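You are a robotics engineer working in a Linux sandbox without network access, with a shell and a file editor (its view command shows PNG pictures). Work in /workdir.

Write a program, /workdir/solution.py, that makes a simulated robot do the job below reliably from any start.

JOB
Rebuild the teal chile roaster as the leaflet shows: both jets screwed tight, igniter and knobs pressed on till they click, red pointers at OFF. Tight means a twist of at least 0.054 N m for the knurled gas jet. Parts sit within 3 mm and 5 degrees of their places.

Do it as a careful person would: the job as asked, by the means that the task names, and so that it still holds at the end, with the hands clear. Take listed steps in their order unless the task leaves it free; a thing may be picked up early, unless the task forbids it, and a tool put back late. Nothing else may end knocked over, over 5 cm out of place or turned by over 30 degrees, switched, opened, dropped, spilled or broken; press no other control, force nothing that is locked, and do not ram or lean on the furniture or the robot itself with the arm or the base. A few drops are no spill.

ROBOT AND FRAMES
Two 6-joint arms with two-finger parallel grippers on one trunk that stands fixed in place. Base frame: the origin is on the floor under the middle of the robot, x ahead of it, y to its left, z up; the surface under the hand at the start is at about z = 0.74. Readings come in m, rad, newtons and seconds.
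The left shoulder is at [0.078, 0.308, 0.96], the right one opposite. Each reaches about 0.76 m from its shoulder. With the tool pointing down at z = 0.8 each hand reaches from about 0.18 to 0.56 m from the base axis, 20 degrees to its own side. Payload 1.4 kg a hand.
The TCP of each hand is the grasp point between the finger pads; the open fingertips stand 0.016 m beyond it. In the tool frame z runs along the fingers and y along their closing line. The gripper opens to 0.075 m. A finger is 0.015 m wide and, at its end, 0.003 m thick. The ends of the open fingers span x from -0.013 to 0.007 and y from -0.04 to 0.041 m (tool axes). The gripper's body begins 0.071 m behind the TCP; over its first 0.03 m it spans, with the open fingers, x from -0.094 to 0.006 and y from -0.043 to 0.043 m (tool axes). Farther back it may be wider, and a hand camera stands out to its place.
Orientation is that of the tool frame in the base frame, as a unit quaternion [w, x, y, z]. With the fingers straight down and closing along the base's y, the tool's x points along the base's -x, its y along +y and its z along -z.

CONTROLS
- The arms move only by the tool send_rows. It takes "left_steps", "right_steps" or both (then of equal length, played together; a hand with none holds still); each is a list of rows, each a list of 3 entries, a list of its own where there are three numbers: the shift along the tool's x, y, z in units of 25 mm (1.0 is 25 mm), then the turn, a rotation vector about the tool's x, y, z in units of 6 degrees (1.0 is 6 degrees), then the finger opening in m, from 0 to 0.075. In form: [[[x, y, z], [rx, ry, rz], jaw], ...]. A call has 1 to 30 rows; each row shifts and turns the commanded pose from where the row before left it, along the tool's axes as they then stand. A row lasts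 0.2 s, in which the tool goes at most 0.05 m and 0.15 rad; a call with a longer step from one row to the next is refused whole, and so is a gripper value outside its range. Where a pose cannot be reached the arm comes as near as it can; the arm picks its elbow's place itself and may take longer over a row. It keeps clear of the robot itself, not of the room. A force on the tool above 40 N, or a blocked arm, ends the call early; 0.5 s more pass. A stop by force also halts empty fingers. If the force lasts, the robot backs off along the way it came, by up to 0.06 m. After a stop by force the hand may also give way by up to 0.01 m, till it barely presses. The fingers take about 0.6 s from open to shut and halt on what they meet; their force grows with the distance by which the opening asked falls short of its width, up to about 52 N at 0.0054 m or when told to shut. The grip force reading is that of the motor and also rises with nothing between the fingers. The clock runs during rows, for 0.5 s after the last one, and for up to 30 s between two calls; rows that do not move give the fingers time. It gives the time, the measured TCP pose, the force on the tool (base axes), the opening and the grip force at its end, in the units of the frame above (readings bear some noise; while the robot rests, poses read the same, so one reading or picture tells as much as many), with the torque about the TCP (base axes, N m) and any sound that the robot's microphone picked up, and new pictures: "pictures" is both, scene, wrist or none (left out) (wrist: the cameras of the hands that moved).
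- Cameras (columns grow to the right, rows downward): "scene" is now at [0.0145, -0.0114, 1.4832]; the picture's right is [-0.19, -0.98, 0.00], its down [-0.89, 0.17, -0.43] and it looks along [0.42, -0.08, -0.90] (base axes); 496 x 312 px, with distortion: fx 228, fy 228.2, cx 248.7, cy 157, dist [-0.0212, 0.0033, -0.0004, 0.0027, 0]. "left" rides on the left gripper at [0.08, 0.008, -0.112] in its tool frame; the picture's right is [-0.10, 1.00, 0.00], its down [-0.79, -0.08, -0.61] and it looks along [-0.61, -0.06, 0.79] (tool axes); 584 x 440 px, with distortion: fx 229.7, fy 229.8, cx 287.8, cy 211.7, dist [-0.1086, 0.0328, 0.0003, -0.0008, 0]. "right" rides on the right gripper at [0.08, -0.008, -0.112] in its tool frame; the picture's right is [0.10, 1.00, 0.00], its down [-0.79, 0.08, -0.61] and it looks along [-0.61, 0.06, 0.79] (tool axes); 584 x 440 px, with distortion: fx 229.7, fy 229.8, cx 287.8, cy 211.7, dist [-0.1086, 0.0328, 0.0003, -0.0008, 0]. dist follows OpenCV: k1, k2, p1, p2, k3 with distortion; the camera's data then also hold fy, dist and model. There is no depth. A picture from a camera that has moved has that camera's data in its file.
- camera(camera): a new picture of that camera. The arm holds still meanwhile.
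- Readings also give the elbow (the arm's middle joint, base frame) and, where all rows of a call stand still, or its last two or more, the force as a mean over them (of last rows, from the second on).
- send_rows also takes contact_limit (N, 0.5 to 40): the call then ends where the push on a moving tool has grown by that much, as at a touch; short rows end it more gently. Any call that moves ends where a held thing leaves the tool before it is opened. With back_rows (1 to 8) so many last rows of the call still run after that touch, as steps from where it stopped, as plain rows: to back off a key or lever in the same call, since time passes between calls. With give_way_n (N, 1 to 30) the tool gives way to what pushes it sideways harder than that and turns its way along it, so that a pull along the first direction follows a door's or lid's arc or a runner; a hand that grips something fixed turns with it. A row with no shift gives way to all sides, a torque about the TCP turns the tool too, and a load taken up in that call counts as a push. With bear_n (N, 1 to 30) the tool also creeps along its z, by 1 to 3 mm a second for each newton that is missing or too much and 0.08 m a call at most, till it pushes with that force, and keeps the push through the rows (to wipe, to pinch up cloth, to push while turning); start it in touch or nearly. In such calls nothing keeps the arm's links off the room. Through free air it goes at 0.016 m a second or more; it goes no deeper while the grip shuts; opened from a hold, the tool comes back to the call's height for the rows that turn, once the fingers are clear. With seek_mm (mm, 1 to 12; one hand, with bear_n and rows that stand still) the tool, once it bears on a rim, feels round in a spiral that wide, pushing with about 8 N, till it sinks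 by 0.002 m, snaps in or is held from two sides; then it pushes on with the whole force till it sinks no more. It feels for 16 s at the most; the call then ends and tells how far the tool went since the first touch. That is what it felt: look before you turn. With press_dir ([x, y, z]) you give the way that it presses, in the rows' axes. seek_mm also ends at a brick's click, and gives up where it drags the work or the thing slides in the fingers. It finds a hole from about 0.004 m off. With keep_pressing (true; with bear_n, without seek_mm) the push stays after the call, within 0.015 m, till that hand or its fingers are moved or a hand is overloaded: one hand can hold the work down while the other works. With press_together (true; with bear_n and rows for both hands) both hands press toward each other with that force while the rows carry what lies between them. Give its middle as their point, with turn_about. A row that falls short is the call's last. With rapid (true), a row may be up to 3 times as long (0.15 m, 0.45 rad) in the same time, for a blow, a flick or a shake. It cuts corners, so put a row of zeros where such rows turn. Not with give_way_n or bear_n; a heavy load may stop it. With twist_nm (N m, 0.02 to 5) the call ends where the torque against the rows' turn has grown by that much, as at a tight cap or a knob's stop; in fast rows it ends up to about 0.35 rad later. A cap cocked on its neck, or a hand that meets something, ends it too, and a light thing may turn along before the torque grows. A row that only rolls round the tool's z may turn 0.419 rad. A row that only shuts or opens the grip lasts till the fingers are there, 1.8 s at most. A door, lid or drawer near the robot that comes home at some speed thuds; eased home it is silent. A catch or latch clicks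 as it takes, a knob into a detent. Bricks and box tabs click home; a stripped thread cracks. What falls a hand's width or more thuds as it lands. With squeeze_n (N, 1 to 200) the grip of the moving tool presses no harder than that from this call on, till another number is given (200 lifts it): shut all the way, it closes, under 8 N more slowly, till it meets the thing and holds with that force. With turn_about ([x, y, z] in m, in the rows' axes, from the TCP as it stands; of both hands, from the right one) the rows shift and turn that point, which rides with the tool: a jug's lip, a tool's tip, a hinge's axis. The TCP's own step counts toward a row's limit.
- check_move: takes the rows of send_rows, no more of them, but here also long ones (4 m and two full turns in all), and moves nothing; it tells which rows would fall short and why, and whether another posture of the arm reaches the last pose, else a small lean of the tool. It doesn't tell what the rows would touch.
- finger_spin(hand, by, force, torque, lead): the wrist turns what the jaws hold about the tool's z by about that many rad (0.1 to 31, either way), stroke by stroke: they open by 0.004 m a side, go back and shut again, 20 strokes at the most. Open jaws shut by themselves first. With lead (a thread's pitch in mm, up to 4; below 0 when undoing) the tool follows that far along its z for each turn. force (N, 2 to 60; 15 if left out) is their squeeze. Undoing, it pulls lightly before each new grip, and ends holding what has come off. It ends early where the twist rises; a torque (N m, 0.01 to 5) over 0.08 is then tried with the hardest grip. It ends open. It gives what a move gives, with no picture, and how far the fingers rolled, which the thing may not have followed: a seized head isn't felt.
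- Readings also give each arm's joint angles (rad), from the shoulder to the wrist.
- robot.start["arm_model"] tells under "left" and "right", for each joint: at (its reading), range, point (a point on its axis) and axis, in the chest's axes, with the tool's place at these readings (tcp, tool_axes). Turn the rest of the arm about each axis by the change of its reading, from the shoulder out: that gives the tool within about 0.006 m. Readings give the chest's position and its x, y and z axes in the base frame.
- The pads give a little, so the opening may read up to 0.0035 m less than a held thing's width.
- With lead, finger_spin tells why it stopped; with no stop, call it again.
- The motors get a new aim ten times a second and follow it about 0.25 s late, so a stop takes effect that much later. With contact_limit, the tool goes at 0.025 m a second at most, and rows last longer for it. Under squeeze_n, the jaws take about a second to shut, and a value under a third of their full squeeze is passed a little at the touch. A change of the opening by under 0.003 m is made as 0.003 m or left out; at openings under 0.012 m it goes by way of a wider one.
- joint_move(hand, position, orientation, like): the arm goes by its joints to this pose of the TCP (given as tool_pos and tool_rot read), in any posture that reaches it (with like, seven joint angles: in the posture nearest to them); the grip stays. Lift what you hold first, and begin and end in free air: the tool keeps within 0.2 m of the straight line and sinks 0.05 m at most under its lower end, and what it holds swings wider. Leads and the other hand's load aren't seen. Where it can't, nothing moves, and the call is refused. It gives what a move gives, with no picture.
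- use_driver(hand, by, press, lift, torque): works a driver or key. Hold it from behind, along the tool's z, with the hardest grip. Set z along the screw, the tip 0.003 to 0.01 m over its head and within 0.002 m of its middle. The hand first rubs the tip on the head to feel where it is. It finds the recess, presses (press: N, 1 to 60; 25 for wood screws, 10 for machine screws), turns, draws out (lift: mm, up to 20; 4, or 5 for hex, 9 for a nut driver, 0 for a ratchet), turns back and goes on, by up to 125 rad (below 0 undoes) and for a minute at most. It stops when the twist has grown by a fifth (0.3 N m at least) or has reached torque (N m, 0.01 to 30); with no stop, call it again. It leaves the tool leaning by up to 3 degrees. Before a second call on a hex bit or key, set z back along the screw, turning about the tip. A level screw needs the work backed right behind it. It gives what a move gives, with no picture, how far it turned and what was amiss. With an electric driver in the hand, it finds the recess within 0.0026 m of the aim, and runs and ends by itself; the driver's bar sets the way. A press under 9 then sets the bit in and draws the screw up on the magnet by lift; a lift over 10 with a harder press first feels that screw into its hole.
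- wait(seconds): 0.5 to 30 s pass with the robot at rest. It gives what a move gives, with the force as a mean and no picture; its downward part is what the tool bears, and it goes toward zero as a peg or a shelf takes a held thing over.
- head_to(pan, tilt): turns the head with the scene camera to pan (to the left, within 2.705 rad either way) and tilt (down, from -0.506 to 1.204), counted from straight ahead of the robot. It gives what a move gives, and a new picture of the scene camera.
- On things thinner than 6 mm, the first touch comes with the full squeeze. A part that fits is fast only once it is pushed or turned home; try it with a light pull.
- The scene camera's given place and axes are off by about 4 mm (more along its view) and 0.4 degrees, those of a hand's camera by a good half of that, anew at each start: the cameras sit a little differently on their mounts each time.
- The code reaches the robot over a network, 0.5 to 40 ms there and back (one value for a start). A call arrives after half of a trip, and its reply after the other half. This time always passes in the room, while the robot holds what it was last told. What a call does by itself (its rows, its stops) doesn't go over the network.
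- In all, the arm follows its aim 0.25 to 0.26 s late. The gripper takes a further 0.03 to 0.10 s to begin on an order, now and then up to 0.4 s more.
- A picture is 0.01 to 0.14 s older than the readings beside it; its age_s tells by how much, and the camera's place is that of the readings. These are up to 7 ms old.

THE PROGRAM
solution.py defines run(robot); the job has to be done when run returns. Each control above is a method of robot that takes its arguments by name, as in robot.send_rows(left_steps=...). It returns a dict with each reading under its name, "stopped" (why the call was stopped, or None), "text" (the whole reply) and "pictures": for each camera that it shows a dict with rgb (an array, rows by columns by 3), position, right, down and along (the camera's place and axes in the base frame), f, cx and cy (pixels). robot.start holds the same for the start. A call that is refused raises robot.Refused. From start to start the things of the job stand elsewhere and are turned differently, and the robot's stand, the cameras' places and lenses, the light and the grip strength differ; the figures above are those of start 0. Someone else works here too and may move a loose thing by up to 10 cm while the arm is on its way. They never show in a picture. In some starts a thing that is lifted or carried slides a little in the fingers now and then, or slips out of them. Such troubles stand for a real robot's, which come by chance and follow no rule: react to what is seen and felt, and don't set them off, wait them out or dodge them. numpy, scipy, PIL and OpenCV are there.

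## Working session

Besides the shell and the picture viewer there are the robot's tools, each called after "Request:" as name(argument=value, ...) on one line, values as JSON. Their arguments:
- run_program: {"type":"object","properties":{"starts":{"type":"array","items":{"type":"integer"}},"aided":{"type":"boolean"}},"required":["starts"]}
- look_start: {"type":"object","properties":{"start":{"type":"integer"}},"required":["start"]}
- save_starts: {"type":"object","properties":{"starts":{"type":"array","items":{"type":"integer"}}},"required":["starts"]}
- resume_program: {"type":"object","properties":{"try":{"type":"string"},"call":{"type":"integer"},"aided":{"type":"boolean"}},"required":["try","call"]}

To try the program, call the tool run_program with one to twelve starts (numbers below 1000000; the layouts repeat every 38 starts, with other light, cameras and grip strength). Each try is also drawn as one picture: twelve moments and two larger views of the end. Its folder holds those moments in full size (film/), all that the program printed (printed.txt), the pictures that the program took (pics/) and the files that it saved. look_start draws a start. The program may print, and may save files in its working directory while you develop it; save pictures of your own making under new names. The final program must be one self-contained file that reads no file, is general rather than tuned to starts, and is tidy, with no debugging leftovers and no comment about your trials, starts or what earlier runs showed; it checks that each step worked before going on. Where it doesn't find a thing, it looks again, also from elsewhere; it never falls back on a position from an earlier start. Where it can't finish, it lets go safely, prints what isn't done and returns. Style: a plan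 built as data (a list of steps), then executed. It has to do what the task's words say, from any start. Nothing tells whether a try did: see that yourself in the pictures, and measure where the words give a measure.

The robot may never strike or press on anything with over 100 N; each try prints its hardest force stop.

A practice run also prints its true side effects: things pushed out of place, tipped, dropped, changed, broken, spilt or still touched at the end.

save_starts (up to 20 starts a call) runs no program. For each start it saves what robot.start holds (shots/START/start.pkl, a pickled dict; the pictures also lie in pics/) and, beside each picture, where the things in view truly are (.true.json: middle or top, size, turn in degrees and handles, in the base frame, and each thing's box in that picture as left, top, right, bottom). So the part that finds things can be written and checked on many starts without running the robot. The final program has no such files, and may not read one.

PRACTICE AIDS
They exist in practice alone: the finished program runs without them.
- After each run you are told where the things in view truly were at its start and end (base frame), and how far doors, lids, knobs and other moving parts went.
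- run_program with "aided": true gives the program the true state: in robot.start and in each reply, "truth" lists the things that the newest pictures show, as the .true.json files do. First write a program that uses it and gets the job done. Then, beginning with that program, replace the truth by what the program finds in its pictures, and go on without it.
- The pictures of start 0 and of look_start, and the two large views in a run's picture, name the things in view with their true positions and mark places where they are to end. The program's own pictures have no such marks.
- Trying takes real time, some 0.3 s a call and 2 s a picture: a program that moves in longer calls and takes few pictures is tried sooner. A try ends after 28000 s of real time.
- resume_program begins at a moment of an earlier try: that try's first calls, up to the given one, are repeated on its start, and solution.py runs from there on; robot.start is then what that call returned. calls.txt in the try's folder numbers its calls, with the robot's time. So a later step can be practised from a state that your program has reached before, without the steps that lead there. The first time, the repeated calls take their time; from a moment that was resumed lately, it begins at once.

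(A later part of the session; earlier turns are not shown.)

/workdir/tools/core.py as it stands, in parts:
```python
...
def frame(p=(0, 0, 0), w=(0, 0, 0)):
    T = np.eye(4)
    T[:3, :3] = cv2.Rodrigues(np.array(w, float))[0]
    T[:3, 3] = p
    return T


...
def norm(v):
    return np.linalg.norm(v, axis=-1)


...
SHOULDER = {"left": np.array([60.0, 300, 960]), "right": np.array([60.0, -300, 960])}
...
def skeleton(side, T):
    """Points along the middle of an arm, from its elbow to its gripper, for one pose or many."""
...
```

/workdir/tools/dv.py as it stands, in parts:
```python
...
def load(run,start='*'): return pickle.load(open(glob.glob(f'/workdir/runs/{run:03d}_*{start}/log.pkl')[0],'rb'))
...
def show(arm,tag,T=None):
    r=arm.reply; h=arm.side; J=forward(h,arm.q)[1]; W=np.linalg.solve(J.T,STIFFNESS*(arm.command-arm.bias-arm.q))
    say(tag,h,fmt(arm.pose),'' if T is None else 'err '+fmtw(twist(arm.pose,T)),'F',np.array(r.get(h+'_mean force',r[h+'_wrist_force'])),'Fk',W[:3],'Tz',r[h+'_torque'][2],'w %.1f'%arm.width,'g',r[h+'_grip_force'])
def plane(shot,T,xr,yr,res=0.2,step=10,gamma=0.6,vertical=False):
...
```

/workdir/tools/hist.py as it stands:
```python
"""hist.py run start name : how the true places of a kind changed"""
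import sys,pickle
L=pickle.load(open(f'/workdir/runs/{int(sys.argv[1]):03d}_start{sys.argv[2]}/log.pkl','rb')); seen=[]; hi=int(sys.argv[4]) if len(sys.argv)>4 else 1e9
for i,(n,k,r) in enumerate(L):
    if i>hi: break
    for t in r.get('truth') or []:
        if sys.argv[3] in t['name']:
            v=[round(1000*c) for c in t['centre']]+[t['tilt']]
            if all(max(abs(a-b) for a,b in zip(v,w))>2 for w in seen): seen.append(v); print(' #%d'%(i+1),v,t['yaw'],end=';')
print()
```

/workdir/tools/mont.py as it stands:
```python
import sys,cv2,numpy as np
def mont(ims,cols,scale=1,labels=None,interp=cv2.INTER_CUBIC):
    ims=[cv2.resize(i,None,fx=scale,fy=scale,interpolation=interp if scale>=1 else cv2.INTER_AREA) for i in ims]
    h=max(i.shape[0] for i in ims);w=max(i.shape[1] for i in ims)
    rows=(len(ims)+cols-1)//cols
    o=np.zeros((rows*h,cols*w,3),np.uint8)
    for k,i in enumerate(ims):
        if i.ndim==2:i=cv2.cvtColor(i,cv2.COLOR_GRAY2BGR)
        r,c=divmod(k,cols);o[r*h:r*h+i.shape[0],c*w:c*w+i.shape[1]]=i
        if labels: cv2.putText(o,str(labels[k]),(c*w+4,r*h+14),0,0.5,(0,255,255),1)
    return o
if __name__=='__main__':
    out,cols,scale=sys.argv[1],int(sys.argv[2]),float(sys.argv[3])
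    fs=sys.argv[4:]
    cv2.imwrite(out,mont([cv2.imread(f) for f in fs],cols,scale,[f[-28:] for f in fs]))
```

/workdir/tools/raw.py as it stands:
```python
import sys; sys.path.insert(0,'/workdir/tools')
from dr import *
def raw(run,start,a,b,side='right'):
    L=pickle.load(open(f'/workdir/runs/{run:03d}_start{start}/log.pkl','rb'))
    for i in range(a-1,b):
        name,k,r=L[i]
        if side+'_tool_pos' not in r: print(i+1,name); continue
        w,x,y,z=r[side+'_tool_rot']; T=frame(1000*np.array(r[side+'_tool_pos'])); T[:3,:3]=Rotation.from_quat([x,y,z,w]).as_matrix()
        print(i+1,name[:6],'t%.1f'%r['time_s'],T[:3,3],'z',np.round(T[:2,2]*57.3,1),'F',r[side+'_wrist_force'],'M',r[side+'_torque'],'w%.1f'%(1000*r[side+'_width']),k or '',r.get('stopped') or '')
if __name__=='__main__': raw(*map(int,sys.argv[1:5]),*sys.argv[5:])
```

```bash
cd /workdir; python tools/lg.py 49 | cut -c1-420 | grep -v -E '^#[0-9]+ t[0-9]+ (get_bearings|survey_parts):$' | grep -E '#####|!!|WRONG|OOR|BLK|<|END|d[0-9.-]+ d[0-9.-]+ d'
```

```text
##### 049_start10
#13 t28 bring_roaster: #24BLK #25BLK #26BLK #52BLK #53BLK #55BLK #56BLK
#94 t168 left gas jet: R0 l.76 d4.8 d4.7 d0.3 i.98 i.84 [-0.2 -0.1 -0.6] 2.53 -0.95 T[0.6 0.5 0. ] 0 SCREW 1121/0.25
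#832 t1546 right pan support: R0 #845OOR !!#846[the arms are in each other's way] #848OOR !!#849[the arms are in each other's way] #851OOR !!#852[the arms are in each other's way] #854OOR !!#855[the arms are in each other's way] #857OOR !!#858[the arms are in each other's way] #860OOR !!#861[the arms are in each other's way] !!#861[GIVEN UP Trouble("the arms are in each other's way")]
#888 t1643 the left knob: L5 l.73 d1.4 i.75 i.93 [-0.1 -0.1 0.9] 0.42 0.19 T[2.2 -1. 0. ] 0 PRESS #928OOR !!#945[the gas knob does not click] #960OOR !!#977[the gas knob does not click] #992OOR !!#1009[the gas knob does not click] #1025OOR !!#1042[the gas knob does not click] #1058OOR !!#1075[the gas knob does not click] #1091OOR !!#1108[the gas knob does not click] !!#1108[GIVEN UP Trouble('the gas knob does not cli
#1109 t1918 the right knob: L0 #1110<send_rows heard: thud> l.63 d3.6 i.84 i.91 [-0.2 -0.4 2.2] 1.98 -1.56 T[3.1 0.9 0. ] 0 PRESS 24N
#1158 t1998 on the supports: R15 l.50 l.83 !!#1178[the roaster is not where it was] l.53 l.78 !!#1192[the roaster is not where it was] l.56 l.80 !!#1206[the roaster is not where it was] l.56 l.79 !!#1220[the roaster is not where it was] l.57 l.81 !!#1234[the roaster is not where it was] l.56 l.80 !!#1248[the roaster is not where it was] !!#1248[GIVEN UP Trouble('the roaster is not where it was')]
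#1269 t2224 stand_back: END t2224 real 3116 cpu 128
##### 049_start11
#12 t24 bring_roaster: #49BLK
#246 t427 right gas jet: R0 l.75 d6.2 d6.1 d1.5 i.90 i.84 [-0.2 -0.2 -0.3] 1.61 0.33 T[0.8 0.7 0. ] 0 SCREW 1113/0.25
#402 t695 in the igniter: R363 R2 !!#420[the igniter is not where it was] R4 !!#425[the igniter is not where it was] R10 !!#436[the fingers did not close on the part] L69 !!#446[the igniter is not where it was] R287 R0 !!#476[the fingers did not close on the part] R51 via l.62 d-0.3 R24 l.24 d6.4 d8.2 d0.3 i.95 i.49 [0.1 -0.7 0.2] 0.83 0.19 T[1.4 0.1 0. ] 0 PRESS 16N
#863 t1613 right pan support: R0 #878OOR !!#879[the arms are in each other's way] #887OOR !!#888[the arms are in each other's way] #896OOR !!#897[the arms are in each other's way] #905OOR !!#906[the arms are in each other's way] #914OOR !!#915[the arms are in each other's way] #923OOR !!#924[the arms are in each other's way] !!#924[GIVEN UP Trouble("the arms are in each other's way")]
#945 t1776 the left knob: L7 l.69 d14.9 d14.9 d1.9 i.81 i.90 [-0. -0.5 0.8] 0.67 0.18 T[1.3 -2. 0. ] 0 PRESS 20N
#1005 t1877 the right knob: L0 l.74 d15.8 d15.7 d3.1 i.88 i.76 [-0.8 0.7 1.9] 1.31 -0.78 T[2.2 1. 0. ] 0 PRESS 20N
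#1071 t1999 on the supports: R68 via l.59 d0.0 L28 !!#1140[the roasting screen is not where it was] !!#1200[no roasting screen is to be found] !!#1260[no roasting screen is to be found] !!#1269[GIVEN UP Overtime()]
#1272 t2426 stand_back: END t2426 real 3241 cpu 162
##### 049_start12
#14 t32 bring_roaster: #83BLK
#262 t449 right gas jet: R0 l.84 d6.0 d6.0 d1.5 i.98 i.82 [-0.4 -0.6 -0.1] 2.70 0.19 T[0.1 0.4 0. ] 0 SCREW 1105/0.15
#414 t711 in the igniter: R359 R50 via l.69 d-0.5 R24 l.47 d3.3 i.89 i.75 [1.1 6.1 7.2] 0.97 0.27 i.76 i.82 [1.3 6. 6.6] 0.99 0.32 T[1.7 7. 8. ] 0 !!#485[the igniter does not sit right] L0 l.53 d-0.2 i.90 i.87 [0.5 0. -0.7] 0.41 -0.02 T[0.6 0.8 0. ] 0 PRESS 16N
#567 t1012 large flame ring: L14 l.96 d1.6 i.93 i.94 [2.5 -0.5 0.1] 0.55 0.19 i.89 i.81 [2.4 -0.4 0. ] 0.39 0.19 WRONG-False[1.7 -0.4 0. ] 0 !!#603[the large flame ring does not sit right] L0 l.86 d0.0 i.91 i.78 [1. -1.5 -0.7] 0.32 0.01 T[0.7 -0.5 0. ] 0
#969 t1780 the right knob: L28 l.73 d16.4 d16.7 d4.1 i.88 i.61 [-0.7 0.6 1.5] 1.73 2.53 T[1.2 2. 0. ] 0 PRESS 20N
#1030 t1887 on the supports: R15 l.50 l.77 d0.0 i.69 i.69 [2.9 -0.7 -0.4] 0.59 -0.58 i.66 i.72 [3.1 -0.8 -0.6] 0.53 -0.33 WRONG-False[1.3 -2.1 -0.5] 0 !!#1074[the roasting screen does not sit right] R0 l.70 l.78 d0.0 i.69 i.73 [1.1 0.8 -0.5] 0.48 -1.11 T[0. -0.3 -0.5] 0
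#1106 t2031 stand_back: END t2034 real 2477 cpu 107
##### 049_start22
#12 t24 bring_roaster: #70BLK
#94 t150 left gas jet: R0 l.84 d5.3 d5.3 d1.0 i.98 i.74 [0.1 -0.2 -0.5] 2.79 -0.92 T[0.7 -1. 0. ] 0 SCREW 1121/0.16
#638 t1122 right pan support: R7 l.84 d16.1 d15.4 d16.1 d15.6 d15.9 d16.1 d0.4 i.89 i.91 [0.4 -0.9 -1.8] 1.02 -0.03 T[-0.2 0.8 -0.5] 0
#750 t1339 right pan support: R4 #768OOR l.95 d0.5 i.88 i.81 [0.7 -0. -1.2] 0.60 -0.27 T[1.2 0.8 -0.5] 0
#841 t1499 the right knob: L63 via l.84 d-2.0 L26 l.80 d16.1 d16.2 d3.2 i.76 i.66 [-0.2 0.9 2.1] 1.62 0.59 T[2.8 0.4 0. ] 0 PRESS 16N
#923 t1649 on the supports: R27 l.28 l.39 !!#944[the roaster is not where it was] #947OOR l.29 l.36 !!#959[the roaster is not where it was] l.30 l.34 !!#973[the roaster is not where it was] l.25 l.32 !!#987[the roaster is not where it was] l.26 l.35 !!#1001[the roaster is not where it was] l.25 l.38 !!#1015[the roaster is not where it was] !!#1015[GIVEN UP Trouble('the roaster is not where it was')]
#1036 t1883 stand_back: END t1883 real 2309 cpu 83
##### 049_start23
#383 t640 in the igniter: R24 l.79 d7.0 d7.1 d-0.0 i.74 i.52 [-0.2 -1.8 -6.1] 3.43 0.59 i.80 i.98 [-0.1 -0.8 -3. ] 1.68 0.45 WRONG-False[0.4 0.1 0. ] 0 !!#438[the igniter does not sit right] R0 l.87 d-0.3 i.96 i.73 [0.3 0.4 -1. ] 0.79 -0.27 T[1.4 0.1 0. ] 0 PRESS 16N
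#577 t1004 small flame ring: L14 l.97 d6.8 d7.5 d0.1 i.89 i.63 [0.9 -0.6 0.8] 2.53 0.20 T[0.3 0.4 0. ] 0
#654 t1146 left pan support: R7 #668OOR l.85 d-0.0 i.89 i.85 [-0.2 -1. -1.4] 0.92 -0.64 T[-2. -0.9 -0.5] 0
#838 t1507 the left knob: R19 l.05 !!#852[the roaster is not where it was] l.00 d-0.6 i.84 i.89 [-0. 0. 0.4] 0.36 -1.95 T[1.3 -2. 0. ] 0 PRESS 20N
#951 t1711 on the supports: R88 via l.59 d0.0 R21 !!#983[the fingers did not close on the part] R16 !!#999[the fingers did not close on the part] L17 l.55 l.72 d0.0 i.80 i.64 [0.8 -1.5 0.7] 0.96 2.94 T[-1.1 -0.9 -0.5] 0
#1040 t1886 stand_back: END t1890 real 2213 cpu 86
##### 049_start24
#14 t32 bring_roaster: #28BLK #54<send_rows stopped in row 4 (right hand): the held thing left the to> !!#54[the right arm stopped: stopped in row 4 (right hand): the held] !!#60[the roaster is not where it was] !!#73[the roaster was not where it had been] #84<send_rows stopped in row 4 (right hand): the held thing left the to> !!#84[the right arm stopped: stopped in row 4 (right hand): the held] !!#90[the roaster is
##### 049_start27
#14 t31 bring_roaster: #27BLK #51BLK
#78 t149 left gas jet: R3 l.72 d5.0 d4.7 d0.6 i.98 i.72 [-0.5 -0.2 -0.3] 4.56 -1.73 T[1. 0.1 0. ] 0 SCREW 1113/0.12
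#372 t658 in the igniter: R4 !!#376[the igniter is not where it was] R7 !!#384[the igniter is not where it was] R7 !!#392[the igniter is not where it was] R313 !!#394[the igniter lies where no hand can take it] R6 !!#402[the igniter is not where it was] R6 !!#410[the igniter is not where it was] !!#410[GIVEN UP Trouble('the igniter is not where it was')]
#527 t968 small flame cover: Linf !!#527[the small flame cover lies where no hand can take it] Linf !!#536[the small flame cover lies where no hand can take it] L0 l.97 d0.2 i.71 i.81 [-0. -0.1 -2.3] 2.18 -0.12 T[0.4 0.4 0. ] 0
#582 t1075 left pan support: R30 via #598OOR !!#607[the arms are in each other's way] #609<send_rows the right forearm leant on something, up to 5 N> via #615OOR #616<USED joint_move it found no way there; nothing moved> #617OOR l.86 d6.7 L0 l.55 d13.1 d13.0 d17.8 d20.9 d17.5 d17.7 d20.5 l.56 !!#713[the pan support has turned in the fingers] l.69 d1.4 i.92 i.92 [0.7 0.6 -1.2] 0.52 0.25 T[0. -0.9 -0.5] 0
#781 t1472 left pan support: R14 #796OOR l.76 d3.2 i.81 i.95 [0.5 0.3 0.3] 0.83 0.20 T[1.5 0.1 -0.5] 0
#819 t1539 right pan support: R0 #833OOR l.84 d2.5 i.87 i.76 [1. 0.2 -0. ] 0.35 0.39 T[1.5 1.6 -0.5] 0
#960 t1789 on the supports: R17 !!#968[the fingers did not close on the part] !!#1026[no roasting screen is to be found] R18 l.57 l.78 !!#1067[the roaster is not where it was] l.57 l.80 !!#1081[the roaster is not where it was] l.55 l.79 !!#1095[the roaster is not where it was] l.52 l.80 !!#1109[the roaster is not where it was] !!#1109[GIVEN UP Trouble('the roaster is not where it was')]
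#1130 t2095 stand_back: END t2095 real 2774 cpu 119
##### 049_start30
#14 t32 bring_roaster: #79BLK
#577 t998 left pan support: R30 via #592OOR !!#593[the arms are in each other's way] #595OOR !!#596[the arms are in each other's way] #598OOR !!#599[the arms are in each other's way] #601OOR !!#602[the arms are in each other's way] #604OOR !!#605[the arms are in each other's way] #607OOR !!#608[the arms are in each other's way] !!#608[GIVEN UP Trouble("the arms are in each other's way")]
#608 t1044 stand_back: l.59 d9.6 d9.9 d17.9 d17.7 d17.2 d19.8 d17.6 l.60 d17.9 d3.3
#787 t1398 right pan support: R0 #801OOR !!#802[the arms are in each other's way] #804OOR !!#805[the arms are in each other's way] #807OOR !!#808[the arms are in each other's way] #810OOR !!#811[the arms are in each other's way] #813OOR !!#814[the arms are in each other's way] #816OOR !!#817[the arms are in each other's way] !!#817[GIVEN UP Trouble("the arms are in each other's way")]
#959 t1700 on the supports: R15 !!#967[something is in the fingers' way] R44 !!#987[something is in the fingers' way] R50 l.68 l.78 d0.0 i.13 i.15 i.11 i.13 T[-43.1 -76.6 -46.5] 24 !!#1036[the roasting screen does not sit right] !!#1092[no roasting screen is to be found] !!#1150[no roasting screen is to be found] !!#1176[GIVEN UP Overtime()]
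#1176 t2120 stand_back: END t2120 real 2521 cpu 126
##### 049_start32
#102 t175 left gas jet: R0 !!#106[the gas jet is not where it was] R0 l.78 d0.9 i.98 i.82 [0.6 0.1 -0.5] 0.43 0.01 T[0.7 -0.2 0. ] 0 SCREW 1081/0.18
#385 t665 in the igniter: R1074 R1074 R59 via l.49 d2.1 R24 l.18 d-0.6 i.54 i.26 [-5.1 1.8 -3.1] 3.95 0.09 i.23 i.54 [-3.2 2.5 -2.2] 2.69 0.08 T[-14.8 -25.8 -12. ] 90 !!#470[the igniter does not sit right] L0 !!#476[the igniter is not where it was] L1 !!#485[the fingers did not close on the part] L32 l.70 d0.4 i.69 i.80 [0.4 -0.2 -0.2] 0.68 0.12 T[1.9 0.2 0. ] 0 PRESS 16N
#568 t1023 large flame ring: L29 l.49 d2.6 i.86 i.91 [8.8 0.6 2.9] 4.34 0.09 i.92 i.89 [9. 0.8 2.9] 4.47 0.09 T[9.7 0.6 3. ] 4 !!#604[the large flame ring does not sit right] L1 l.90 d1.5 i.81 i.93 [-0.1 0.2 -0.1] 0.43 -0.17 T[0.5 -0.1 0. ] 0
#718 t1295 left pan support: R30 via #733OOR !!#734[the arms are in each other's way] #736OOR !!#737[the arms are in each other's way] #739OOR !!#740[the arms are in each other's way] #742OOR !!#743[the arms are in each other's way] #745OOR !!#746[the arms are in each other's way] #748OOR !!#749[the arms are in each other's way] !!#749[GIVEN UP Trouble("the arms are in each other's way")]
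#749 t1342 stand_back: l.59 d18.2 d17.9 d2.2
#860 t1558 right pan support: R0 #875OOR !!#876[the arms are in each other's way] #878OOR !!#879[the arms are in each other's way] #881OOR !!#882[the arms are in each other's way] #884OOR !!#885[the arms are in each other's way] #887OOR !!#888[the arms are in each other's way] #890OOR !!#891[the arms are in each other's way] !!#891[GIVEN UP Trouble("the arms are in each other's way")]
#923 t1673 the left knob: L30 l.80 d14.9 d14.5 d2.1 i.80 i.80 [0.1 -0.7 0.6] 0.92 0.05 T[2.8 -0.4 0. ] 0 PRESS 20N
#985 t1779 the right knob: L28 l.65 d15.2 d15.2 d2.5 i.81 i.79 [0.3 0.2 0.9] 0.78 -0.75 T[2.5 1.6 0. ] 0 PRESS 20N
#1052 t1901 on the supports: R18 l.60 l.70 d0.0 #1082OOR i.14 i.14 i.17 i.14 T[-43.8 -72.2 -46.5] 24 !!#1096[the roasting screen does not sit right] !!#1150[no roasting screen is to be found] !!#1206[no roasting screen is to be found] !!#1262[no roasting screen is to be found] !!#1285[GIVEN UP Overtime()]
#1288 t2329 stand_back: END t2329 real 2836 cpu 153
##### 049_start33
#13 t28 bring_roaster: #33BLK
#341 t570 in the igniter: R100 R53 via l.86 d-0.8 R24 l.33 d6.0 d5.6 d5.2 d5.7 d5.6 d5.5 d5.7 l.32 d5.9 d5.6 d-1.9 i.95 i.67 [0.4 0.6 -0.5] 0.86 -0.04 T[1.4 -0. 0. ] 0 PRESS 16N
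#628 t1140 small flame cover: L0 l.71 d3.4 d3.3 d8.6 d3.3 i.71 i.77 [0.3 -0.1 -2.1] 0.87 -0.34 T[0.4 0. 0. ] 0
#680 t1239 left pan support: R5 #695OOR #701<send_rows the left forearm leant on something, up to 5 N> l.92 d1.8 i.80 i.90 [0.4 0.3 -1.2] 0.60 -0.48 T[0. -1.3 -0.5] 0
#762 t1390 left pan support: R5 l.85 d17.0 d16.4 d16.9 d16.2 d16.8 d16.9 d1.2 i.74 i.90 [1.2 0.7 -0.5] 1.06 -0.14 T[1.6 -1.3 -0.5] 0
#844 t1553 right pan support: R36 via l.88 d-2.0 L0 l.90 d17.4 d17.2 d17.0 d17.3 d17.2 d1.2 i.96 i.96 [0.2 -0.1 -2.2] 0.50 0.01 T[1.6 1.3 -0.5] 0
#1095 t2036 stand_back: END t2040 real 2562 cpu 80
##### 049_start35
#12 t24 bring_roaster: #26BLK
#225 t376 right gas jet: R106 R364 !!#256[the gas jet lies where no hand can take it] R503 !!#270[the gas jet lies where no hand can take it] R528 !!#284[the gas jet lies where no hand can take it] R621 !!#298[the gas jet lies where no hand can take it] R549 !!#312[the gas jet lies where no hand can take it] R553 !!#326[the gas jet lies where no hand can take it] !!#326[GIVEN UP Trouble('the gas jet lies where no han
#372 t682 over the jets: L203 !!#372[the burner body lies where no hand can take it] L195 via l.62 d-0.1 L0 l.67 d0.3 i.83 i.83 [-0.9 1. -0.1] 0.24 -0.69 T[-0.6 1.3 0.5] 0
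#483 t905 small flame ring: L13 l.96 d7.4 d7.3 d7.1 d7.4 d7.4 d7.5 d7.5 l.89 d6.9 i.29 i.34 i.39 i.29 T[12.5 -4.7 -1. ] 45 !!#564[the small flame ring does not sit right] !!#622[no small flame ring is to be found] !!#680[no small flame ring is to be found] !!#691[GIVEN UP Overtime()]
#694 t1334 small flame cover: L0 #702<send_rows stopped in row 6 (left hand): the held thing left the too> !!#702[the left arm stopped: stopped in row 6 (left hand): the held t] L1 l.90 d13.8 d13.5 d13.0 d12.6 d12.4 d12.2 d12.3 l.97 d15.9 i.39 i.36 i.39 i.50 [16.7 -8.4 16. ] 0.91 -0.31 T[-13.7 1.3 -3. ] 122 !!#799[the small flame cover does not sit right] R0 !!#805[the small flame cover is not where it was] R2 !!#815
#1062 t2049 right pan support: R6 #1078OOR l.82 d0.8 i.82 i.77 [0.1 -1.1 -0.9] 1.02 -0.16 T[1.2 0. -0.5] 0
#1101 t2127 the left knob: L4 l.60 d1.5 i.70 i.80 [-0.4 0.4 0.9] 0.98 -0.41 WRONG-True[2.4 -2.5 0. ] 0 PRESS 20N
#1147 t2202 the right knob: L23 l.70 d3.3 i.79 i.71 [-0.5 0.4 2. ] 1.04 1.89 WRONG-True[3.5 0.4 0. ] 0 PRESS 16N
#1196 t2286 on the supports: R31 l.31 l.68 !!#1214[the roaster is not where it was] #1217OOR l.40 l.72 !!#1229[the roaster is not where it was] #1232<send_rows stopped in row 5 (right hand): the held thing left the to> !!#1232[the right arm stopped: stopped in row 5 (right hand): the held] !!#1288[no roasting screen is to be found] !!#1346[no roasting screen is to be found] !!#1404[no roasting screen is to be found] 
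#1405 t2710 stand_back: END t2710 real 3589 cpu 273
##### 049_start37
#108 t176 left gas jet: R0 l.72 d4.6 d4.5 d0.1 i.95 i.83 [-0.2 0.1 -0.5] 2.95 0.14 T[0.2 -0.8 0. ] 0 SCREW 1105/0.18
#255 t430 right gas jet: R0 l.83 d5.5 d5.5 d0.9 i.95 i.86 [-0.2 -0.3 -0.5] 1.99 1.02 T[-0.1 0.5 0. ] 0 SCREW 1097/0.18
#399 t672 in the igniter: R0 l.65 d1.1 i.71 i.72 [-0.8 -1.1 -0.1] 3.06 0.18 T[2. 0.3 0. ] 0 PRESS !!#453[the igniter does not click] !!#479[the igniter does not click] !!#504[the igniter does not click] 20N
#815 t1408 right pan support: R0 #828OOR !!#829[the arms are in each other's way] #830OOR #831<USED joint_move it found no way there; nothing moved> !!#831[the arms are in each other's way] #833<USED joint_move it found no way there; nothing moved> #841OOR !!#842[the arms are in each other's way] #850OOR l.94 d1.4 i.89 i.89 [0.7 0.7 -0. ] 0.43 -0.40 T[1.3 1.1 -0.5] 0
#925 t1595 the right knob: L8 l.83 d15.8 d16.0 d3.5 i.88 i.83 [-0.5 0.4 2. ] 1.17 0.10 T[1.6 0.8 0. ] 0 PRESS 20N
#988 t1709 on the supports: R15 !!#991[the roasting screen is not where it was] R14 l.61 l.74 !!#1013[the roaster is not where it was] l.58 l.74 !!#1027[the roaster is not where it was] l.61 l.73 d0.0 i.78 i.71 [-1.1 1.4 0.7] 0.82 2.26 T[-0.8 -0.1 -0.5] 0
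#1055 t1831 stand_back: END t1834 real 2135 cpu 65
```

```bash
cd /workdir; cat tools/raw.py; cat > tools/oor.py <<'E'
import sys; sys.path.insert(0,'/workdir/tools')
from dv import *
import re
def poses(r):
    out={}
    for s in SHOULDER:
        T=frame(1000*np.array(r[s+'_tool_pos'])); w,x,y,z=r[s+'_tool_rot']; T[:3,:3]=Rotation.from_quat([x,y,z,w]).as_matrix(); out[s]=T
    return out
if __name__=='__main__':
  for f in sorted(glob.glob(f'/workdir/runs/{int(sys.argv[1]):03d}_start*/log.txt')):
    L=pickle.load(open(f.replace('.txt','.pkl'),'rb')); last=-99
    for l in open(f):
        m=re.match(r'#(\d+) t\d+ +\*\* send_rows (\w+) hand out of reach.*?row (\d+).*would meet the other arm; short by ([\d.]+)',l)
        if m:
            n=int(m[1])
            if n-last>12:
                P=poses(L[n-1][2]); s=m[2]; o='left' if s=='right' else 'right'
                D=norm(skeleton(s,P[s])[:,None]-skeleton(o,P[o]))
                prev=[L[k][0][:4] for k in range(n-4,n+1)]
                print(f.split('/')[-2][9:],n,s,'row',m[3],m[4],'me',P[s][:3,3].round(),'z',P[s][:3,2].round(1),'other',P[o][:3,3].round(),'gap %.0f'%D.min(),np.unravel_index(D.argmin(),D.shape)[0]%3,np.unravel_index(D.argmin(),D.shape)[0]//3,'|',np.unravel_index(D.argmin(),D.shape)[1]%3,np.unravel_index(D.argmin(),D.shape)[1]//3,' '.join(prev))
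            last=n
E
python tools/oor.py 49; grep -h "other arm" runs/049_start10/log.txt | head -3 | cut -c1-400
```

```text
import sys; sys.path.insert(0,'/workdir/tools')
from dr import *
def raw(run,start,a,b,side='right'):
    L=pickle.load(open(f'/workdir/runs/{run:03d}_start{start}/log.pkl','rb'))
    for i in range(a-1,b):
        name,k,r=L[i]
        if side+'_tool_pos' not in r: print(i+1,name); continue
        w,x,y,z=r[side+'_tool_rot']; T=frame(1000*np.array(r[side+'_tool_pos'])); T[:3,:3]=Rotation.from_quat([x,y,z,w]).as_matrix()
        print(i+1,name[:6],'t%.1f'%r['time_s'],T[:3,3],'z',np.round(T[:2,2]*57.3,1),'F',r[side+'_wrist_force'],'M',r[side+'_torque'],'w%.1f'%(1000*r[side+'_width']),k or '',r.get('stopped') or '')
if __name__=='__main__': raw(*map(int,sys.argv[1:5]),*sys.argv[5:])
10 845 left row 13 0.026 me [303. 190. 951.] z [ 0.4  0.3 -0.9] other [271. -64. 874.] gap 164 2 0 | 1 2 send send came send join
11 878 left row 14 0.009 me [284. 170. 929.] z [ 0.4  0.3 -0.8] other [281. -69. 878.] gap 142 2 0 | 1 3 send send came send join
27 606 left row 8 0.004 me [259. 171. 989.] z [ 0.5  0.3 -0.8] other [292. -28. 868.] gap 140 2 3 | 1 2 came send join send join
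30 592 left row 16 0.023 me [ 284.  176. 1025.] z [ 0.4  0.3 -0.8] other [261. -51. 877.] gap 146 2 1 | 1 0 send send came send join
30 801 left row 14 0.02 me [274. 182. 974.] z [ 0.4  0.3 -0.9] other [258. -57. 866.] gap 146 2 0 | 1 0 send send came send join
32 733 left row 14 0.019 me [ 275.  213. 1019.] z [ 0.3  0.4 -0.9] other [282. -19. 867.] gap 139 2 1 | 1 0 send send came send join
32 875 left row 14 0.012 me [ 275.  207. 1024.] z [ 0.3  0.4 -0.9] other [282. -22. 867.] gap 139 2 1 | 1 0 send send came send join
37 828 left row 14 0.012 me [277. 166. 939.] z [ 0.4  0.3 -0.9] other [290. -73. 868.] gap 145 2 0 | 1 1 send send came send join
#845 t1571    ** send_rows left hand out of reach, approached as far as the arm can: row 13 (row 13: the arm would meet the other arm; short by 0.026 m and 0.122 rad)
#848 t1574    ** send_rows right hand out of reach, approached as far as the arm can: row 2 (row 2: the arm would meet the other arm; short by 0.008 m and 0.017 rad)
#851 t1577    ** send_rows right hand out of reach, approached as far as the arm can: row 2 (row 2: the arm would meet the other arm; short by 0.01 m and 0.0 rad)
```

```bash
cd /workdir; python tools/lg.py 49 24 2 14 75 | cut -c1-200 | grep -v "sight stand\|sight board"; python tools/raw.py 49 24 44 56
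```

```text
##### 049_start24
#14 sight roaster s0.91 n387 (0.4 12.9 4.1 | 1.6 -3.0 -2.2) 3.86 | err (5.0 -3.0 0.0 | 0.0 0.0 -0.2)
#14 ===== bring_roaster real 21 cpu 3
#17 sight roaster s0.83 n340 (1.3 -0.8 1.4 | -0.1 0.1 -0.3) 2.09 | err (3.9 0.3 0.0 | 0.0 0.0 -0.3)
#21 reached (0.9 0.8 2.9 | 0.1 -0.3 0.1)
#22 gripped 17.80 18.80 (0.4 0.8 2.7 | 0.2 -0.1 0.0)
#28 ** send_rows stopped in row 3 (right hand): the arm was blocked; the commanded pose is now the measured one
#36 drag (400.1 -100.3 823.8 | yaw 38.9 tilt 19.8) (8.6 0.7 2.9 | 0.3 -1.9 -0.1) 17.00 17.50
#41 sight roaster s0.85 n353 (1.0 0.1 -0.1 | 0.0 0.1 1.1) 0.22 | err (2.3 0.6 0.0 | 0.0 0.0 -1.4)
#44 sight roaster s0.58 n318 (-3.3 2.7 1.3 | 0.0 0.4 0.6) 5.63 | err (3.2 0.1 0.0 | 0.0 0.0 -0.4)
#50 reached (-0.4 1.3 0.9 | 0.1 -0.1 0.1)
#51 gripped 5.00 4.80 (-1.1 0.9 1.0 | 0.1 -0.8 1.9)
#54 ** send_rows stopped in row 4 (right hand): the held thing left the tool; the commanded pose is now the measured one
#54 TROUBLE the right arm stopped: stopped in row 4 (right hand): the held thing left the tool; the commanded pose is now the measured one
#60 sight roaster s0.05 n336 (-2.0 0.3 -0.9 | -0.0 -0.2 0.4) 0.71 | err (-102.6 8.6 0.0 | 0.0 0.0 0.1)
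#60 TROUBLE the roaster is not where it was
#65 sight roaster s0.06 n394 (2.6 6.4 -0.6 | -0.1 0.0 2.5) 1.98 | err (-102.6 8.6 0.0 | 0.0 0.0 0.1)
#65 sight roaster s0.11 n350 (63.0 -14.0 -2.9 | -0.1 -0.2 -0.1) 101.80 | err (-102.6 8.6 0.0 | 0.0 0.0 0.1)
#68 sight roaster s0.07 n433 (1.0 6.5 -1.0 | 0.1 0.1 3.7) 2.98 | err (-102.6 8.6 0.0 | 0.0 0.0 0.1)
#68 sight roaster s0.09 n445 (55.8 58.3 0.6 | 0.0 -0.0 8.5) 151.01 | err (-102.6 8.6 0.0 | 0.0 0.0 0.1)
#71 sight roaster s0.06 n350 (-4.7 -0.0 5.8 | -1.1 -1.6 -4.9) 22.69 | err (-102.6 8.6 0.0 | 0.0 0.0 0.1)
#71 sight roaster s0.11 n425 (57.1 -8.0 0.8 | -0.4 0.6 -4.3) 83.32 | err (-102.6 8.6 0.0 | 0.0 0.0 0.1)
#73 overview roaster (486.3 -99.0 797.5 | yaw 4.2 tilt 0.6) s0.73 n454 | err (-102.6 8.6 0.0 | 0.0 0.0 0.1)
#73 overview board (565.5 194.3 740.0 | yaw -0.3 tilt 0.1) s0.91 n177 
#73 overview stand (451.7 -393.1 739.6 | yaw -2.6 tilt 0.1) s0.89 n76 
#73 TROUBLE the roaster was not where it had been
Traceback (most recent call last):
  File "/workdir/tools/dr.py", line 83, in go
    if body: body(B(REC[0]))
             ~~~~^^^^^^^^^^^
  File "/workdir/tools/dr.py", line 111, in body
    for work in (get_bearings,bring_roaster,Bench.survey_parts): core.persist(b,work)
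                                                                 ~~~~~~~~~~~~^^^^^^^^
  File "/workdir/tools/dr.py", line 80, in logged
    say('=====',work.__name__,*[s.name for s in a],'real %.0f cpu %.0f'%(time.time()-T0,time.process_time())); DEADLINE[0]=REC[0].t+CAP[0] if CAP[0] else 1e9; return persist(bench,work,*a)
                                                                                                                                                                      ~~~~~~~^^^^^^^^^^^^^^^
  File "/workdir/tools/core.py", line 2195, in persist
    raise Trouble(str(trouble))
core.Trouble: the roaster was not where it had been
44 camera
45 send_r t78.9 [518.1 -89.9 833.1] z [-0.7 36.5] F [0.3, 0.4, -0.2] M [-0.03, 0.0, 0.03] w19.5  
46 send_r t81.1 [521.9 -91.2 841. ] z [ 0.  36.5] F [-5.0, -0.4, -0.8] M [0.01, -0.02, -0.01] w19.5  
47 send_r t82.2 [522.7 -91.7 823.2] z [ 0.3 36.5] F [3.6, 1.0, 1.0] M [-0.02, 0.01, -0.01] w19.5  
48 send_r t84.3 [521.7 -92.2 822.9] z [-0.1 36.6] F [3.9, 0.4, -0.6] M [-0.03, 0.02, -0.02] w19.5  
49 send_r t86.5 [519.1 -91.7 820.8] z [-0.2 36.4] F [0.3, 0.6, 0.8] M [0.01, 0.04, 0.03] w19.5  
50 send_r t88.6 [520.1 -90.5 820.5] z [-0.2 36.5] F [-1.6, -0.2, 1.9] M [0.01, 0.02, 0.02] w19.5  
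51 send_r t89.5 [519.2 -91.  820.5] z [-0.8 36.4] F [-2.7, -2.2, 2.0] M [0.08, -0.01, 0.72] w5.0 {'squeeze_n': 200} 
52 send_r t91.5 [514.  -89.2 823.4] z [ 1.2 37.5] F [17.9, 1.2, -6.2] M [0.01, -0.07, 0.6] w4.0  
53 send_r t92.8 [512.1 -88.2 826.2] z [ 2.2 37.4] F [15.9, -0.7, -4.7] M [-0.03, -0.17, 0.28] w3.3  
54 send_r t94.3 [411.8 -82.5 827. ] z [-15.3  36.4] F [-1.4, -0.4, 0.9] M [-0.04, -0.15, 0.06] w0.0  stopped in row 4 (right hand): the held thing left the tool; the commanded pose is now the measured one
55 send_r t95.5 [412.4 -82.5 827. ] z [-15.2  36.3] F [0.8, 0.9, 1.0] M [0.01, -0.06, 0.03] w0.0  
56 send_r t96.4 [411.4 -83.  827.5] z [-15.3  36.3] F [-1.6, -0.1, 0.2] M [-0.02, -0.03, -0.01] w11.9  
```

```bash
cd /workdir; cat > /tmp/d.py <<'E'
import sys; sys.path.insert(0,'/workdir/tools')
from oor import *
for f in sorted(glob.glob('/workdir/runs/04[69]_start*/log.txt')):
    L=pickle.load(open(f.replace('.txt','.pkl'),'rb')); out=[]; g=None
    for l in open(f):
        if 'survey_parts' in l: break
        m=re.match(r'#(\d+) t\d+ +(gripped|drag) (\S+)',l)
        if m and m[2]=='gripped': g=int(m[1])
        elif m:
            n=int(m[1]); R=[L[k][2] for k in range(g-1,n)]; s='left' if R[0]['left_width']<0.03 else 'right'
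            P=np.array([r[s+'_tool_pos'] for r in R])*1000; W=np.array([r[s+'_width'] for r in R])*1000
            out.append('%s x%.0f>%.0f n%d dz%.1f w%.1f/%.1f'%(s[0],P[0,0],P[-1,0],len(R),(P[:,2]-P[0,2]).max(),W[0],W.min()))
    print(f.split('/')[-2][1:],'F%.0f'%R[0][s+'_grip_force'],' | '.join(out))
E
python /tmp/d.py
```

```text
46_start0 F52 r x533>423 n11 dz1.4 w17.8/17.8 | r x434>326 n12 dz2.4 w17.8/17.8 | r x450>375 n10 dz2.1 w4.4/4.1
46_start10 F51 r x499>391 n13 dz1.9 w17.6/17.6 | r x522>417 n13 dz5.7 w4.0/3.6 | r x424>376 n7 dz2.9 w4.6/4.0
46_start11 F50 r x516>411 n13 dz2.6 w17.9/17.7 | r x540>438 n15 dz5.1 w4.4/3.8 | r x445>387 n12 dz2.7 w4.6/4.0
46_start12 F56 r x520>417 n15 dz2.4 w17.8/17.8 | r x429>321 n12 dz3.2 w17.8/17.8 | r x445>380 n15 dz2.8 w4.8/3.6
46_start19 F55 l x557>450 n10 dz0.1 w17.7/17.7 | l x461>353 n14 dz1.1 w17.7/17.7 | l x475>381 n12 dz0.7 w4.6/4.2
46_start22 F55 r x537>432 n15 dz2.3 w17.7/17.7 | r x445>340 n15 dz2.5 w17.7/17.7 | r x468>389 n15 dz3.4 w4.9/3.5
46_start23 F51 r x545>438 n15 dz4.6 w4.0/3.2 | r x445>340 n11 dz2.8 w4.8/4.4 | r x464>384 n9 dz2.3 w17.6/17.6
46_start27 F58 l x488>382 n12 dz1.6 w17.6/17.6 | l x507>396 n13 dz2.5 w4.4/3.8
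46_start29 F59 r x517>413 n11 dz0.9 w17.8/17.7 | r x424>318 n12 dz1.5 w17.7/17.7 | r x442>383 n11 dz1.3 w4.6/3.8
46_start32 F59 l x522>417 n15 dz1.3 w17.6/17.6 | l x429>319 n12 dz2.1 w17.6/17.6 | l x445>380 n11 dz1.7 w4.8/3.4
46_start33 F52 l x455>350 n14 dz2.8 w4.5/4.3 | l x473>396 n9 dz1.1 w17.7/17.7
46_start8 F57 l x568>462 n11 dz1.4 w17.8/17.8 | l x474>367 n12 dz1.5 w17.8/17.8 | l x493>388 n14 dz2.1 w4.6/4.0
49_start10 F51 r x499>388 n12 dz2.1 w17.6/17.6 | r x518>412 n14 dz6.4 w4.0/3.6 | r x420>375 n7 dz2.0 w4.4/4.0
49_start11 F50 r x517>412 n12 dz3.0 w17.9/17.7 | r x541>435 n13 dz5.1 w4.2/3.8 | r x443>386 n8 dz2.0 w4.6/4.2
49_start12 F56 r x520>414 n13 dz2.7 w17.8/17.8 | r x427>324 n15 dz2.7 w17.8/17.8 | r x449>380 n13 dz3.2 w4.8/3.6
49_start22 F54 r x536>431 n13 dz2.0 w17.7/17.7 | r x444>337 n14 dz2.5 w17.7/17.7 | r x466>381 n10 dz2.6 w4.6/3.8
49_start23 F51 r x546>441 n13 dz4.0 w4.4/3.2 | r x447>340 n13 dz1.7 w4.8/4.4 | r x465>384 n10 dz1.7 w17.6/17.6
49_start24 F52 r x502>398 n15 dz3.5 w17.8/17.5
49_start27 F58 l x489>379 n11 dz1.8 w17.6/17.6 | l x503>396 n12 dz2.7 w4.4/3.8
49_start30 F55 r x511>407 n15 dz1.7 w17.8/17.6 | r x420>316 n15 dz2.0 w17.8/17.6 | r x442>370 n9 dz1.7 w4.5/4.3
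49_start32 F59 l x521>416 n12 dz0.8 w17.9/17.9 | l x426>322 n15 dz1.5 w17.6/17.6 | l x448>381 n9 dz1.2 w4.5/3.9
49_start33 F52 l x455>346 n14 dz2.9 w4.5/4.0 | l x470>397 n9 dz1.7 w17.7/17.7
49_start35 F54 r x555>445 n10 dz0.7 w17.7/17.7 | r x455>349 n11 dz1.9 w17.7/17.7 | r x472>380 n12 dz1.5 w4.6/3.8
49_start37 F54 l x517>412 n12 dz2.3 w17.7/17.7 | l x425>320 n15 dz2.4 w17.7/17.7 | l x444>381 n15 dz2.4 w4.8/3.7
```

```bash
cd /workdir; python tools/lg.py 49 10 2 918 946 | cut -c1-230 | grep -v "sight stand\|sight board" | sed -n 1,22p; python tools/raw.py 49 10 924 936 left | cut -c1-150; grep -h "press [0-9]" runs/049_start*/log.txt | grep -v "81[0-9]\.\|82[0-9]\.[0-9] " | cut -c1-100 | head -30
```

```text
##### 049_start10
#919 sight roaster s0.79 n202 (0.8 -0.5 1.4 | -0.3 0.0 0.3) 3.85 | err (1.8 0.0 0.0 | 0.0 0.0 0.5)
#922 reached (-0.2 -0.3 1.0 | -0.1 -0.2 -0.1)
#923 gripped 11.00 10.90 (0.1 -0.6 1.1 | -0.2 -0.2 -0.0)
#925 push 8 (-1.1 0.4 -1.3 | 0.2 0.4 -0.1) 0
#927 push 12 (-2.1 1.1 -1.8 | 0.1 0.7 -0.1) 0
#928 ** send_rows left hand out of reach, approached as far as the arm can: row 2 (row 2: the arm would meet the robot's body; short by 0.005 m and 0.017 rad)
#930 push 16 (-0.6 -0.4 -0.2 | 0.0 0.2 -0.1) 0
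#931 ** send_rows left hand out of reach, approached as far as the arm can: row 5 (row 5: the arm would meet the robot's body; short by 0.008 m and 0.035 rad)
#933 push 20 (-0.7 -0.2 -0.3 | 0.0 0.1 -0.1) 0
#934 ** send_rows left hand out of reach, approached as far as the arm can: row 5 (row 5: the arm would meet the robot's body; short by 0.008 m and 0.035 rad)
#936 push 24 (-0.5 -0.2 -0.3 | 0.1 0.5 0.1) 0
#937 ** send_rows left hand out of reach, approached as far as the arm can: row 5 (row 5: the arm would meet the robot's body; short by 0.009 m and 0.035 rad)
#939 push 28 (-0.8 0.1 -0.4 | 0.2 0.4 0.3) 0
#940 ** send_rows left hand out of reach, approached as far as the arm can: row 5 (row 5: the arm would meet the robot's body; short by 0.011 m and 0.035 rad)
#942 push 32 (-0.3 0.4 -0.2 | 0.1 0.3 0.3) 0
#943 ** send_rows left hand out of reach, approached as far as the arm can: row 5 (row 5: the arm would meet the robot's body; short by 0.013 m and 0.035 rad)
#945 push 36 (-1.2 -0.5 -0.2 | 0.1 0.3 0.1) 0
#945 TROUBLE the gas knob does not click
924 send_r t1706.2 [201.   30.7 841.4] z [20.3 -4.8] F [-3.5, 2.9, 6.7] M [-0.04, -0.02, 0.11] w11.0  
925 send_r t1707.1 [201.   30.5 841.6] z [20.4 -4.8] F [0.0, 0.0, 6.5] M [-0.02, 0.01, -0.01] w11.0  
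926 send_r t1708.2 [199.7  31.1 841. ] z [20.2 -4.9] F [-0.4, 0.5, 12.3] M [0.03, 0.03, -0.06] w11.0  
927 send_r t1709.1 [200.   31.2 841.1] z [20.2 -4.9] F [0.2, -1.2, 10.1] M [0.01, 0.0, 0.0] w11.0  
928 send_r t1710.0 [199.3  31.3 840.8] z [20.2 -4.8] F [-0.3, 1.4, 13.0] M [0.02, 0.1, -0.05] w11.0  
929 joint_ t1710.8 [201.1  29.6 842.7] z [20.7 -5.2] F [-1.4, 5.5, 0.6] M [-0.08, 0.0, -0.11] w11.0 {'hand': 'left', 'position': [0.1993, 0.0313, 0.84
930 send_r t1711.7 [201.5  29.7 842.8] z [20.6 -5. ] F [-0.2, 1.9, 1.1] M [0.01, -0.02, -0.01] w11.0  
931 send_r t1713.2 [199.7  31.2 840.9] z [20.1 -4.8] F [0.2, -1.1, 12.1] M [0.08, 0.03, 0.0] w11.0  
932 joint_ t1713.9 [202.4  30.6 842.9] z [20.6 -4.9] F [0.1, 1.3, -0.7] M [0.0, -0.04, 0.02] w11.0 {'hand': 'left', 'position': [0.1997, 0.0312, 0.840
933 send_r t1714.8 [201.4  29.9 842.7] z [20.7 -5. ] F [0.1, 1.7, 0.7] M [-0.02, -0.03, 0.0] w11.0  
934 send_r t1716.3 [199.9  31.4 840.6] z [20.  -4.5] F [0.5, 0.5, 12.1] M [0.05, 0.02, 0.0] w11.0  
935 joint_ t1717.1 [201.3  29.8 842.6] z [20.5 -4.8] F [-1.0, 3.4, 0.3] M [-0.11, 0.03, -0.09] w11.0 {'hand': 'left', 'position': [0.1999, 0.0314, 0.8
936 send_r t1718.0 [201.6  29.9 842.6] z [20.4 -4.9] F [-0.3, 0.5, 1.6] M [-0.01, -0.03, -0.01] w11.0  
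#476 t852 press 0.00 left (274.9 -11.0 832.0 | yaw 0.0 tilt 0.0)
#916 t1694 press 103.00 left (210.4 48.1 836.3 | yaw -1.5 tilt 20.0)
#948 t1731 press 103.00 left (210.5 48.0 836.3 | yaw -1.5 tilt 20.0)
#980 t1767 press 103.00 left (210.4 47.9 836.3 | yaw -1.5 tilt 20.0)
#1012 t1803 press 103.00 left (210.4 48.0 836.3 | yaw -1.5 tilt 20.0)
#1045 t1841 press 103.00 left (210.5 48.0 836.3 | yaw -1.5 tilt 20.0)
#1078 t1878 press 103.00 left (210.4 48.0 836.3 | yaw -1.5 tilt 20.0)
#1138 t1970 press 0.06 right (212.0 -63.3 835.0 | yaw 0.0 tilt 0.0)
#550 t1008 press 0.00 left (273.1 -11.6 832.0 | yaw 0.0 tilt 0.0)
#986 t1851 press 103.21 left (206.5 45.7 836.3 | yaw -0.4 tilt 20.0)
#1050 t1965 press 0.00 right (210.0 -65.8 835.0 | yaw 0.0 tilt 0.0)
#518 t919 press 0.00 left (275.3 -36.1 832.0 | yaw 0.0 tilt 0.0)
#951 t1756 press 33.94 left (220.3 30.2 835.9 | yaw -9.2 tilt 10.0)
#1011 t1861 press 112.87 left (202.3 -79.9 835.9 | yaw -9.3 tilt 10.0)
#406 t675 press 0.00 left (269.8 -40.2 832.0 | yaw 0.0 tilt 0.0)
#824 t1478 press 39.90 left (213.9 25.2 835.9 | yaw -7.6 tilt 10.0)
#906 t1625 press 116.03 left (199.4 -85.7 835.9 | yaw -7.6 tilt 10.0)
#471 t801 press 0.00 right (396.6 -107.1 832.0 | yaw 0.0 tilt 0.0)
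#875 t1580 press 0.77 right (460.6 -162.0 835.5 | yaw -0.4 tilt 5.0)
#931 t1679 press 2.71 right (458.8 -50.0 836.1 | yaw -0.4 tilt 15.0)
#891 t1675 press 23.30 left (223.5 104.7 835.9 | yaw -1.5 tilt 10.0)
#942 t1760 press 12.23 right (220.5 -6.8 835.9 | yaw -1.5 tilt 10.0)
#408 t680 press 0.00 left (266.9 8.0 832.0 | yaw 0.0 tilt 0.0)
#872 t1550 press 105.49 left (206.2 71.2 836.1 | yaw -4.7 tilt 15.0)
#941 t1674 press 1.12 right (201.6 -40.7 835.2 | yaw -4.7 tilt 5.0)
#521 t938 press 0.00 left (270.4 38.1 832.0 | yaw -104.0 tilt 0.0)
#968 t1758 press 117.65 left (198.5 85.9 835.9 | yaw 7.5 tilt 10.0)
#1032 t1871 press 0.00 right (215.5 -24.4 835.0 | yaw 0.0 tilt 0.0)
#486 t871 press 0.00 left (398.7 13.5 832.0 | yaw 0.0 tilt 0.0)
#973 t1807 press 3.75 right (458.7 -43.6 836.2 | yaw -0.4 tilt 25.0)
```

```bash
cd /workdir; python tools/lg.py 49 37 2 425 525 | cut -c1-200 | grep -v "sight\|push \(8\|12\|20\|24\|32\) " | sed -n 1,36p; python tools/hist.py 49 37 igniter 530 | tail -8
```

```text
##### 049_start37
#425 inspect igniter (276.6 -10.9 804.0 | yaw 7.2 tilt 3.1) s0.71 n44 | err [-5. 1.9 1.9] rel [-3.7 1.3 1.9] true [-73.1 0.3 2. ] tilt 0
#428 inspect igniter (278.2 -12.8 801.9 | yaw 7.3 tilt 3.1) s0.72 n44 | err [-3.1 -0.2 -0.1] rel [-2.1 -0.9 -0.1] true [-73.1 0.3 2. ] tilt 0
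#428 confirm [-0.8 -1.1 -0.1] 3.06 0.18
#428 verdict True True [2. 0.3 0. ] 0
#428 ===== press press in the igniter real 792 cpu 21
#428 press 0.00 left (278.7 -13.0 832.0 | yaw 0.0 tilt 0.0)
#436 reached (0.4 0.1 -0.3 | -0.0 -0.0 -0.1)
#437 gripped 10.50 10.60 (-0.2 0.0 -0.3 | 0.0 -0.1 -0.1)
#443 push 16 (-0.9 -0.5 -2.7 | 0.1 0.1 -0.0) 0
#449 push 28 (-1.8 -0.3 -4.4 | 0.1 0.1 -0.1) 0
#453 push 36 (-3.2 2.8 -10.1 | 0.7 0.5 -0.0) 0
#453 TROUBLE the igniter does not click
#456 press 0.00 left (278.9 -12.8 832.0 | yaw 180.0 tilt 0.0)
#462 reached (-0.3 -0.0 -0.8 | 0.1 0.0 -0.1)
#463 gripped 10.50 10.60 (0.2 -0.4 -0.5 | 0.0 -0.4 -0.1)
#469 push 16 (-0.9 0.0 -2.5 | -0.2 0.2 0.0) 0
#475 push 28 (-2.3 1.4 -5.0 | 0.0 0.5 0.0) 0
#479 push 36 (-3.3 2.7 -9.7 | 0.7 0.8 0.0) 0
#479 TROUBLE the igniter does not click
#482 press 0.00 left (278.7 -12.9 832.0 | yaw -76.0 tilt 0.0)
#487 reached (-0.3 0.1 -0.7 | -0.0 0.0 0.1)
#488 gripped 10.50 10.60 (0.3 -0.4 -0.3 | -0.0 -0.1 0.0)
#494 push 16 (-1.1 -0.1 -2.8 | 0.1 0.2 0.1) 0
#500 push 28 (-1.5 -0.1 -4.4 | 0.3 0.4 -0.1) 0
#504 push 36 (-3.4 2.3 -9.9 | 0.9 0.9 -0.1) 0
#504 TROUBLE the igniter does not click
#507 press 0.00 left (278.7 -13.0 832.0 | yaw 0.0 tilt 0.0)
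#513 reached (-0.0 -0.3 -0.5 | 0.2 0.1 -0.2)
#514 gripped 10.90 10.60 (0.6 -1.7 0.3 | -0.0 -0.1 -0.2)
#520 push 16 (-1.9 -0.9 -2.4 | 0.0 0.3 -0.2) 0
#521 ** send_rows heard: snap
#525 ===== seat_part set the burner body over the jets real 965 cpu 24
#525 route 21.65 left (680.3 216.5 746.0 | yaw -19.1 tilt 0.0) (671.9 214.8 787.3 | yaw 10.9 tilt 50.0)
 #1 [447, -231, 769, 0] -90.0; #406 [446, -231, 787, 0] -90.0; #407 [279, 12, 839, 0] -83.0; #408 [278, 13, 834, 1] -83.0; #410 [281, -11, 838, 0] -83.0; #412 [283, -11, 829, 0] -83.0; #416 [283, -12, 825, 0] -83.0; #418 [282, -13, 818, 0] -83.0;
```

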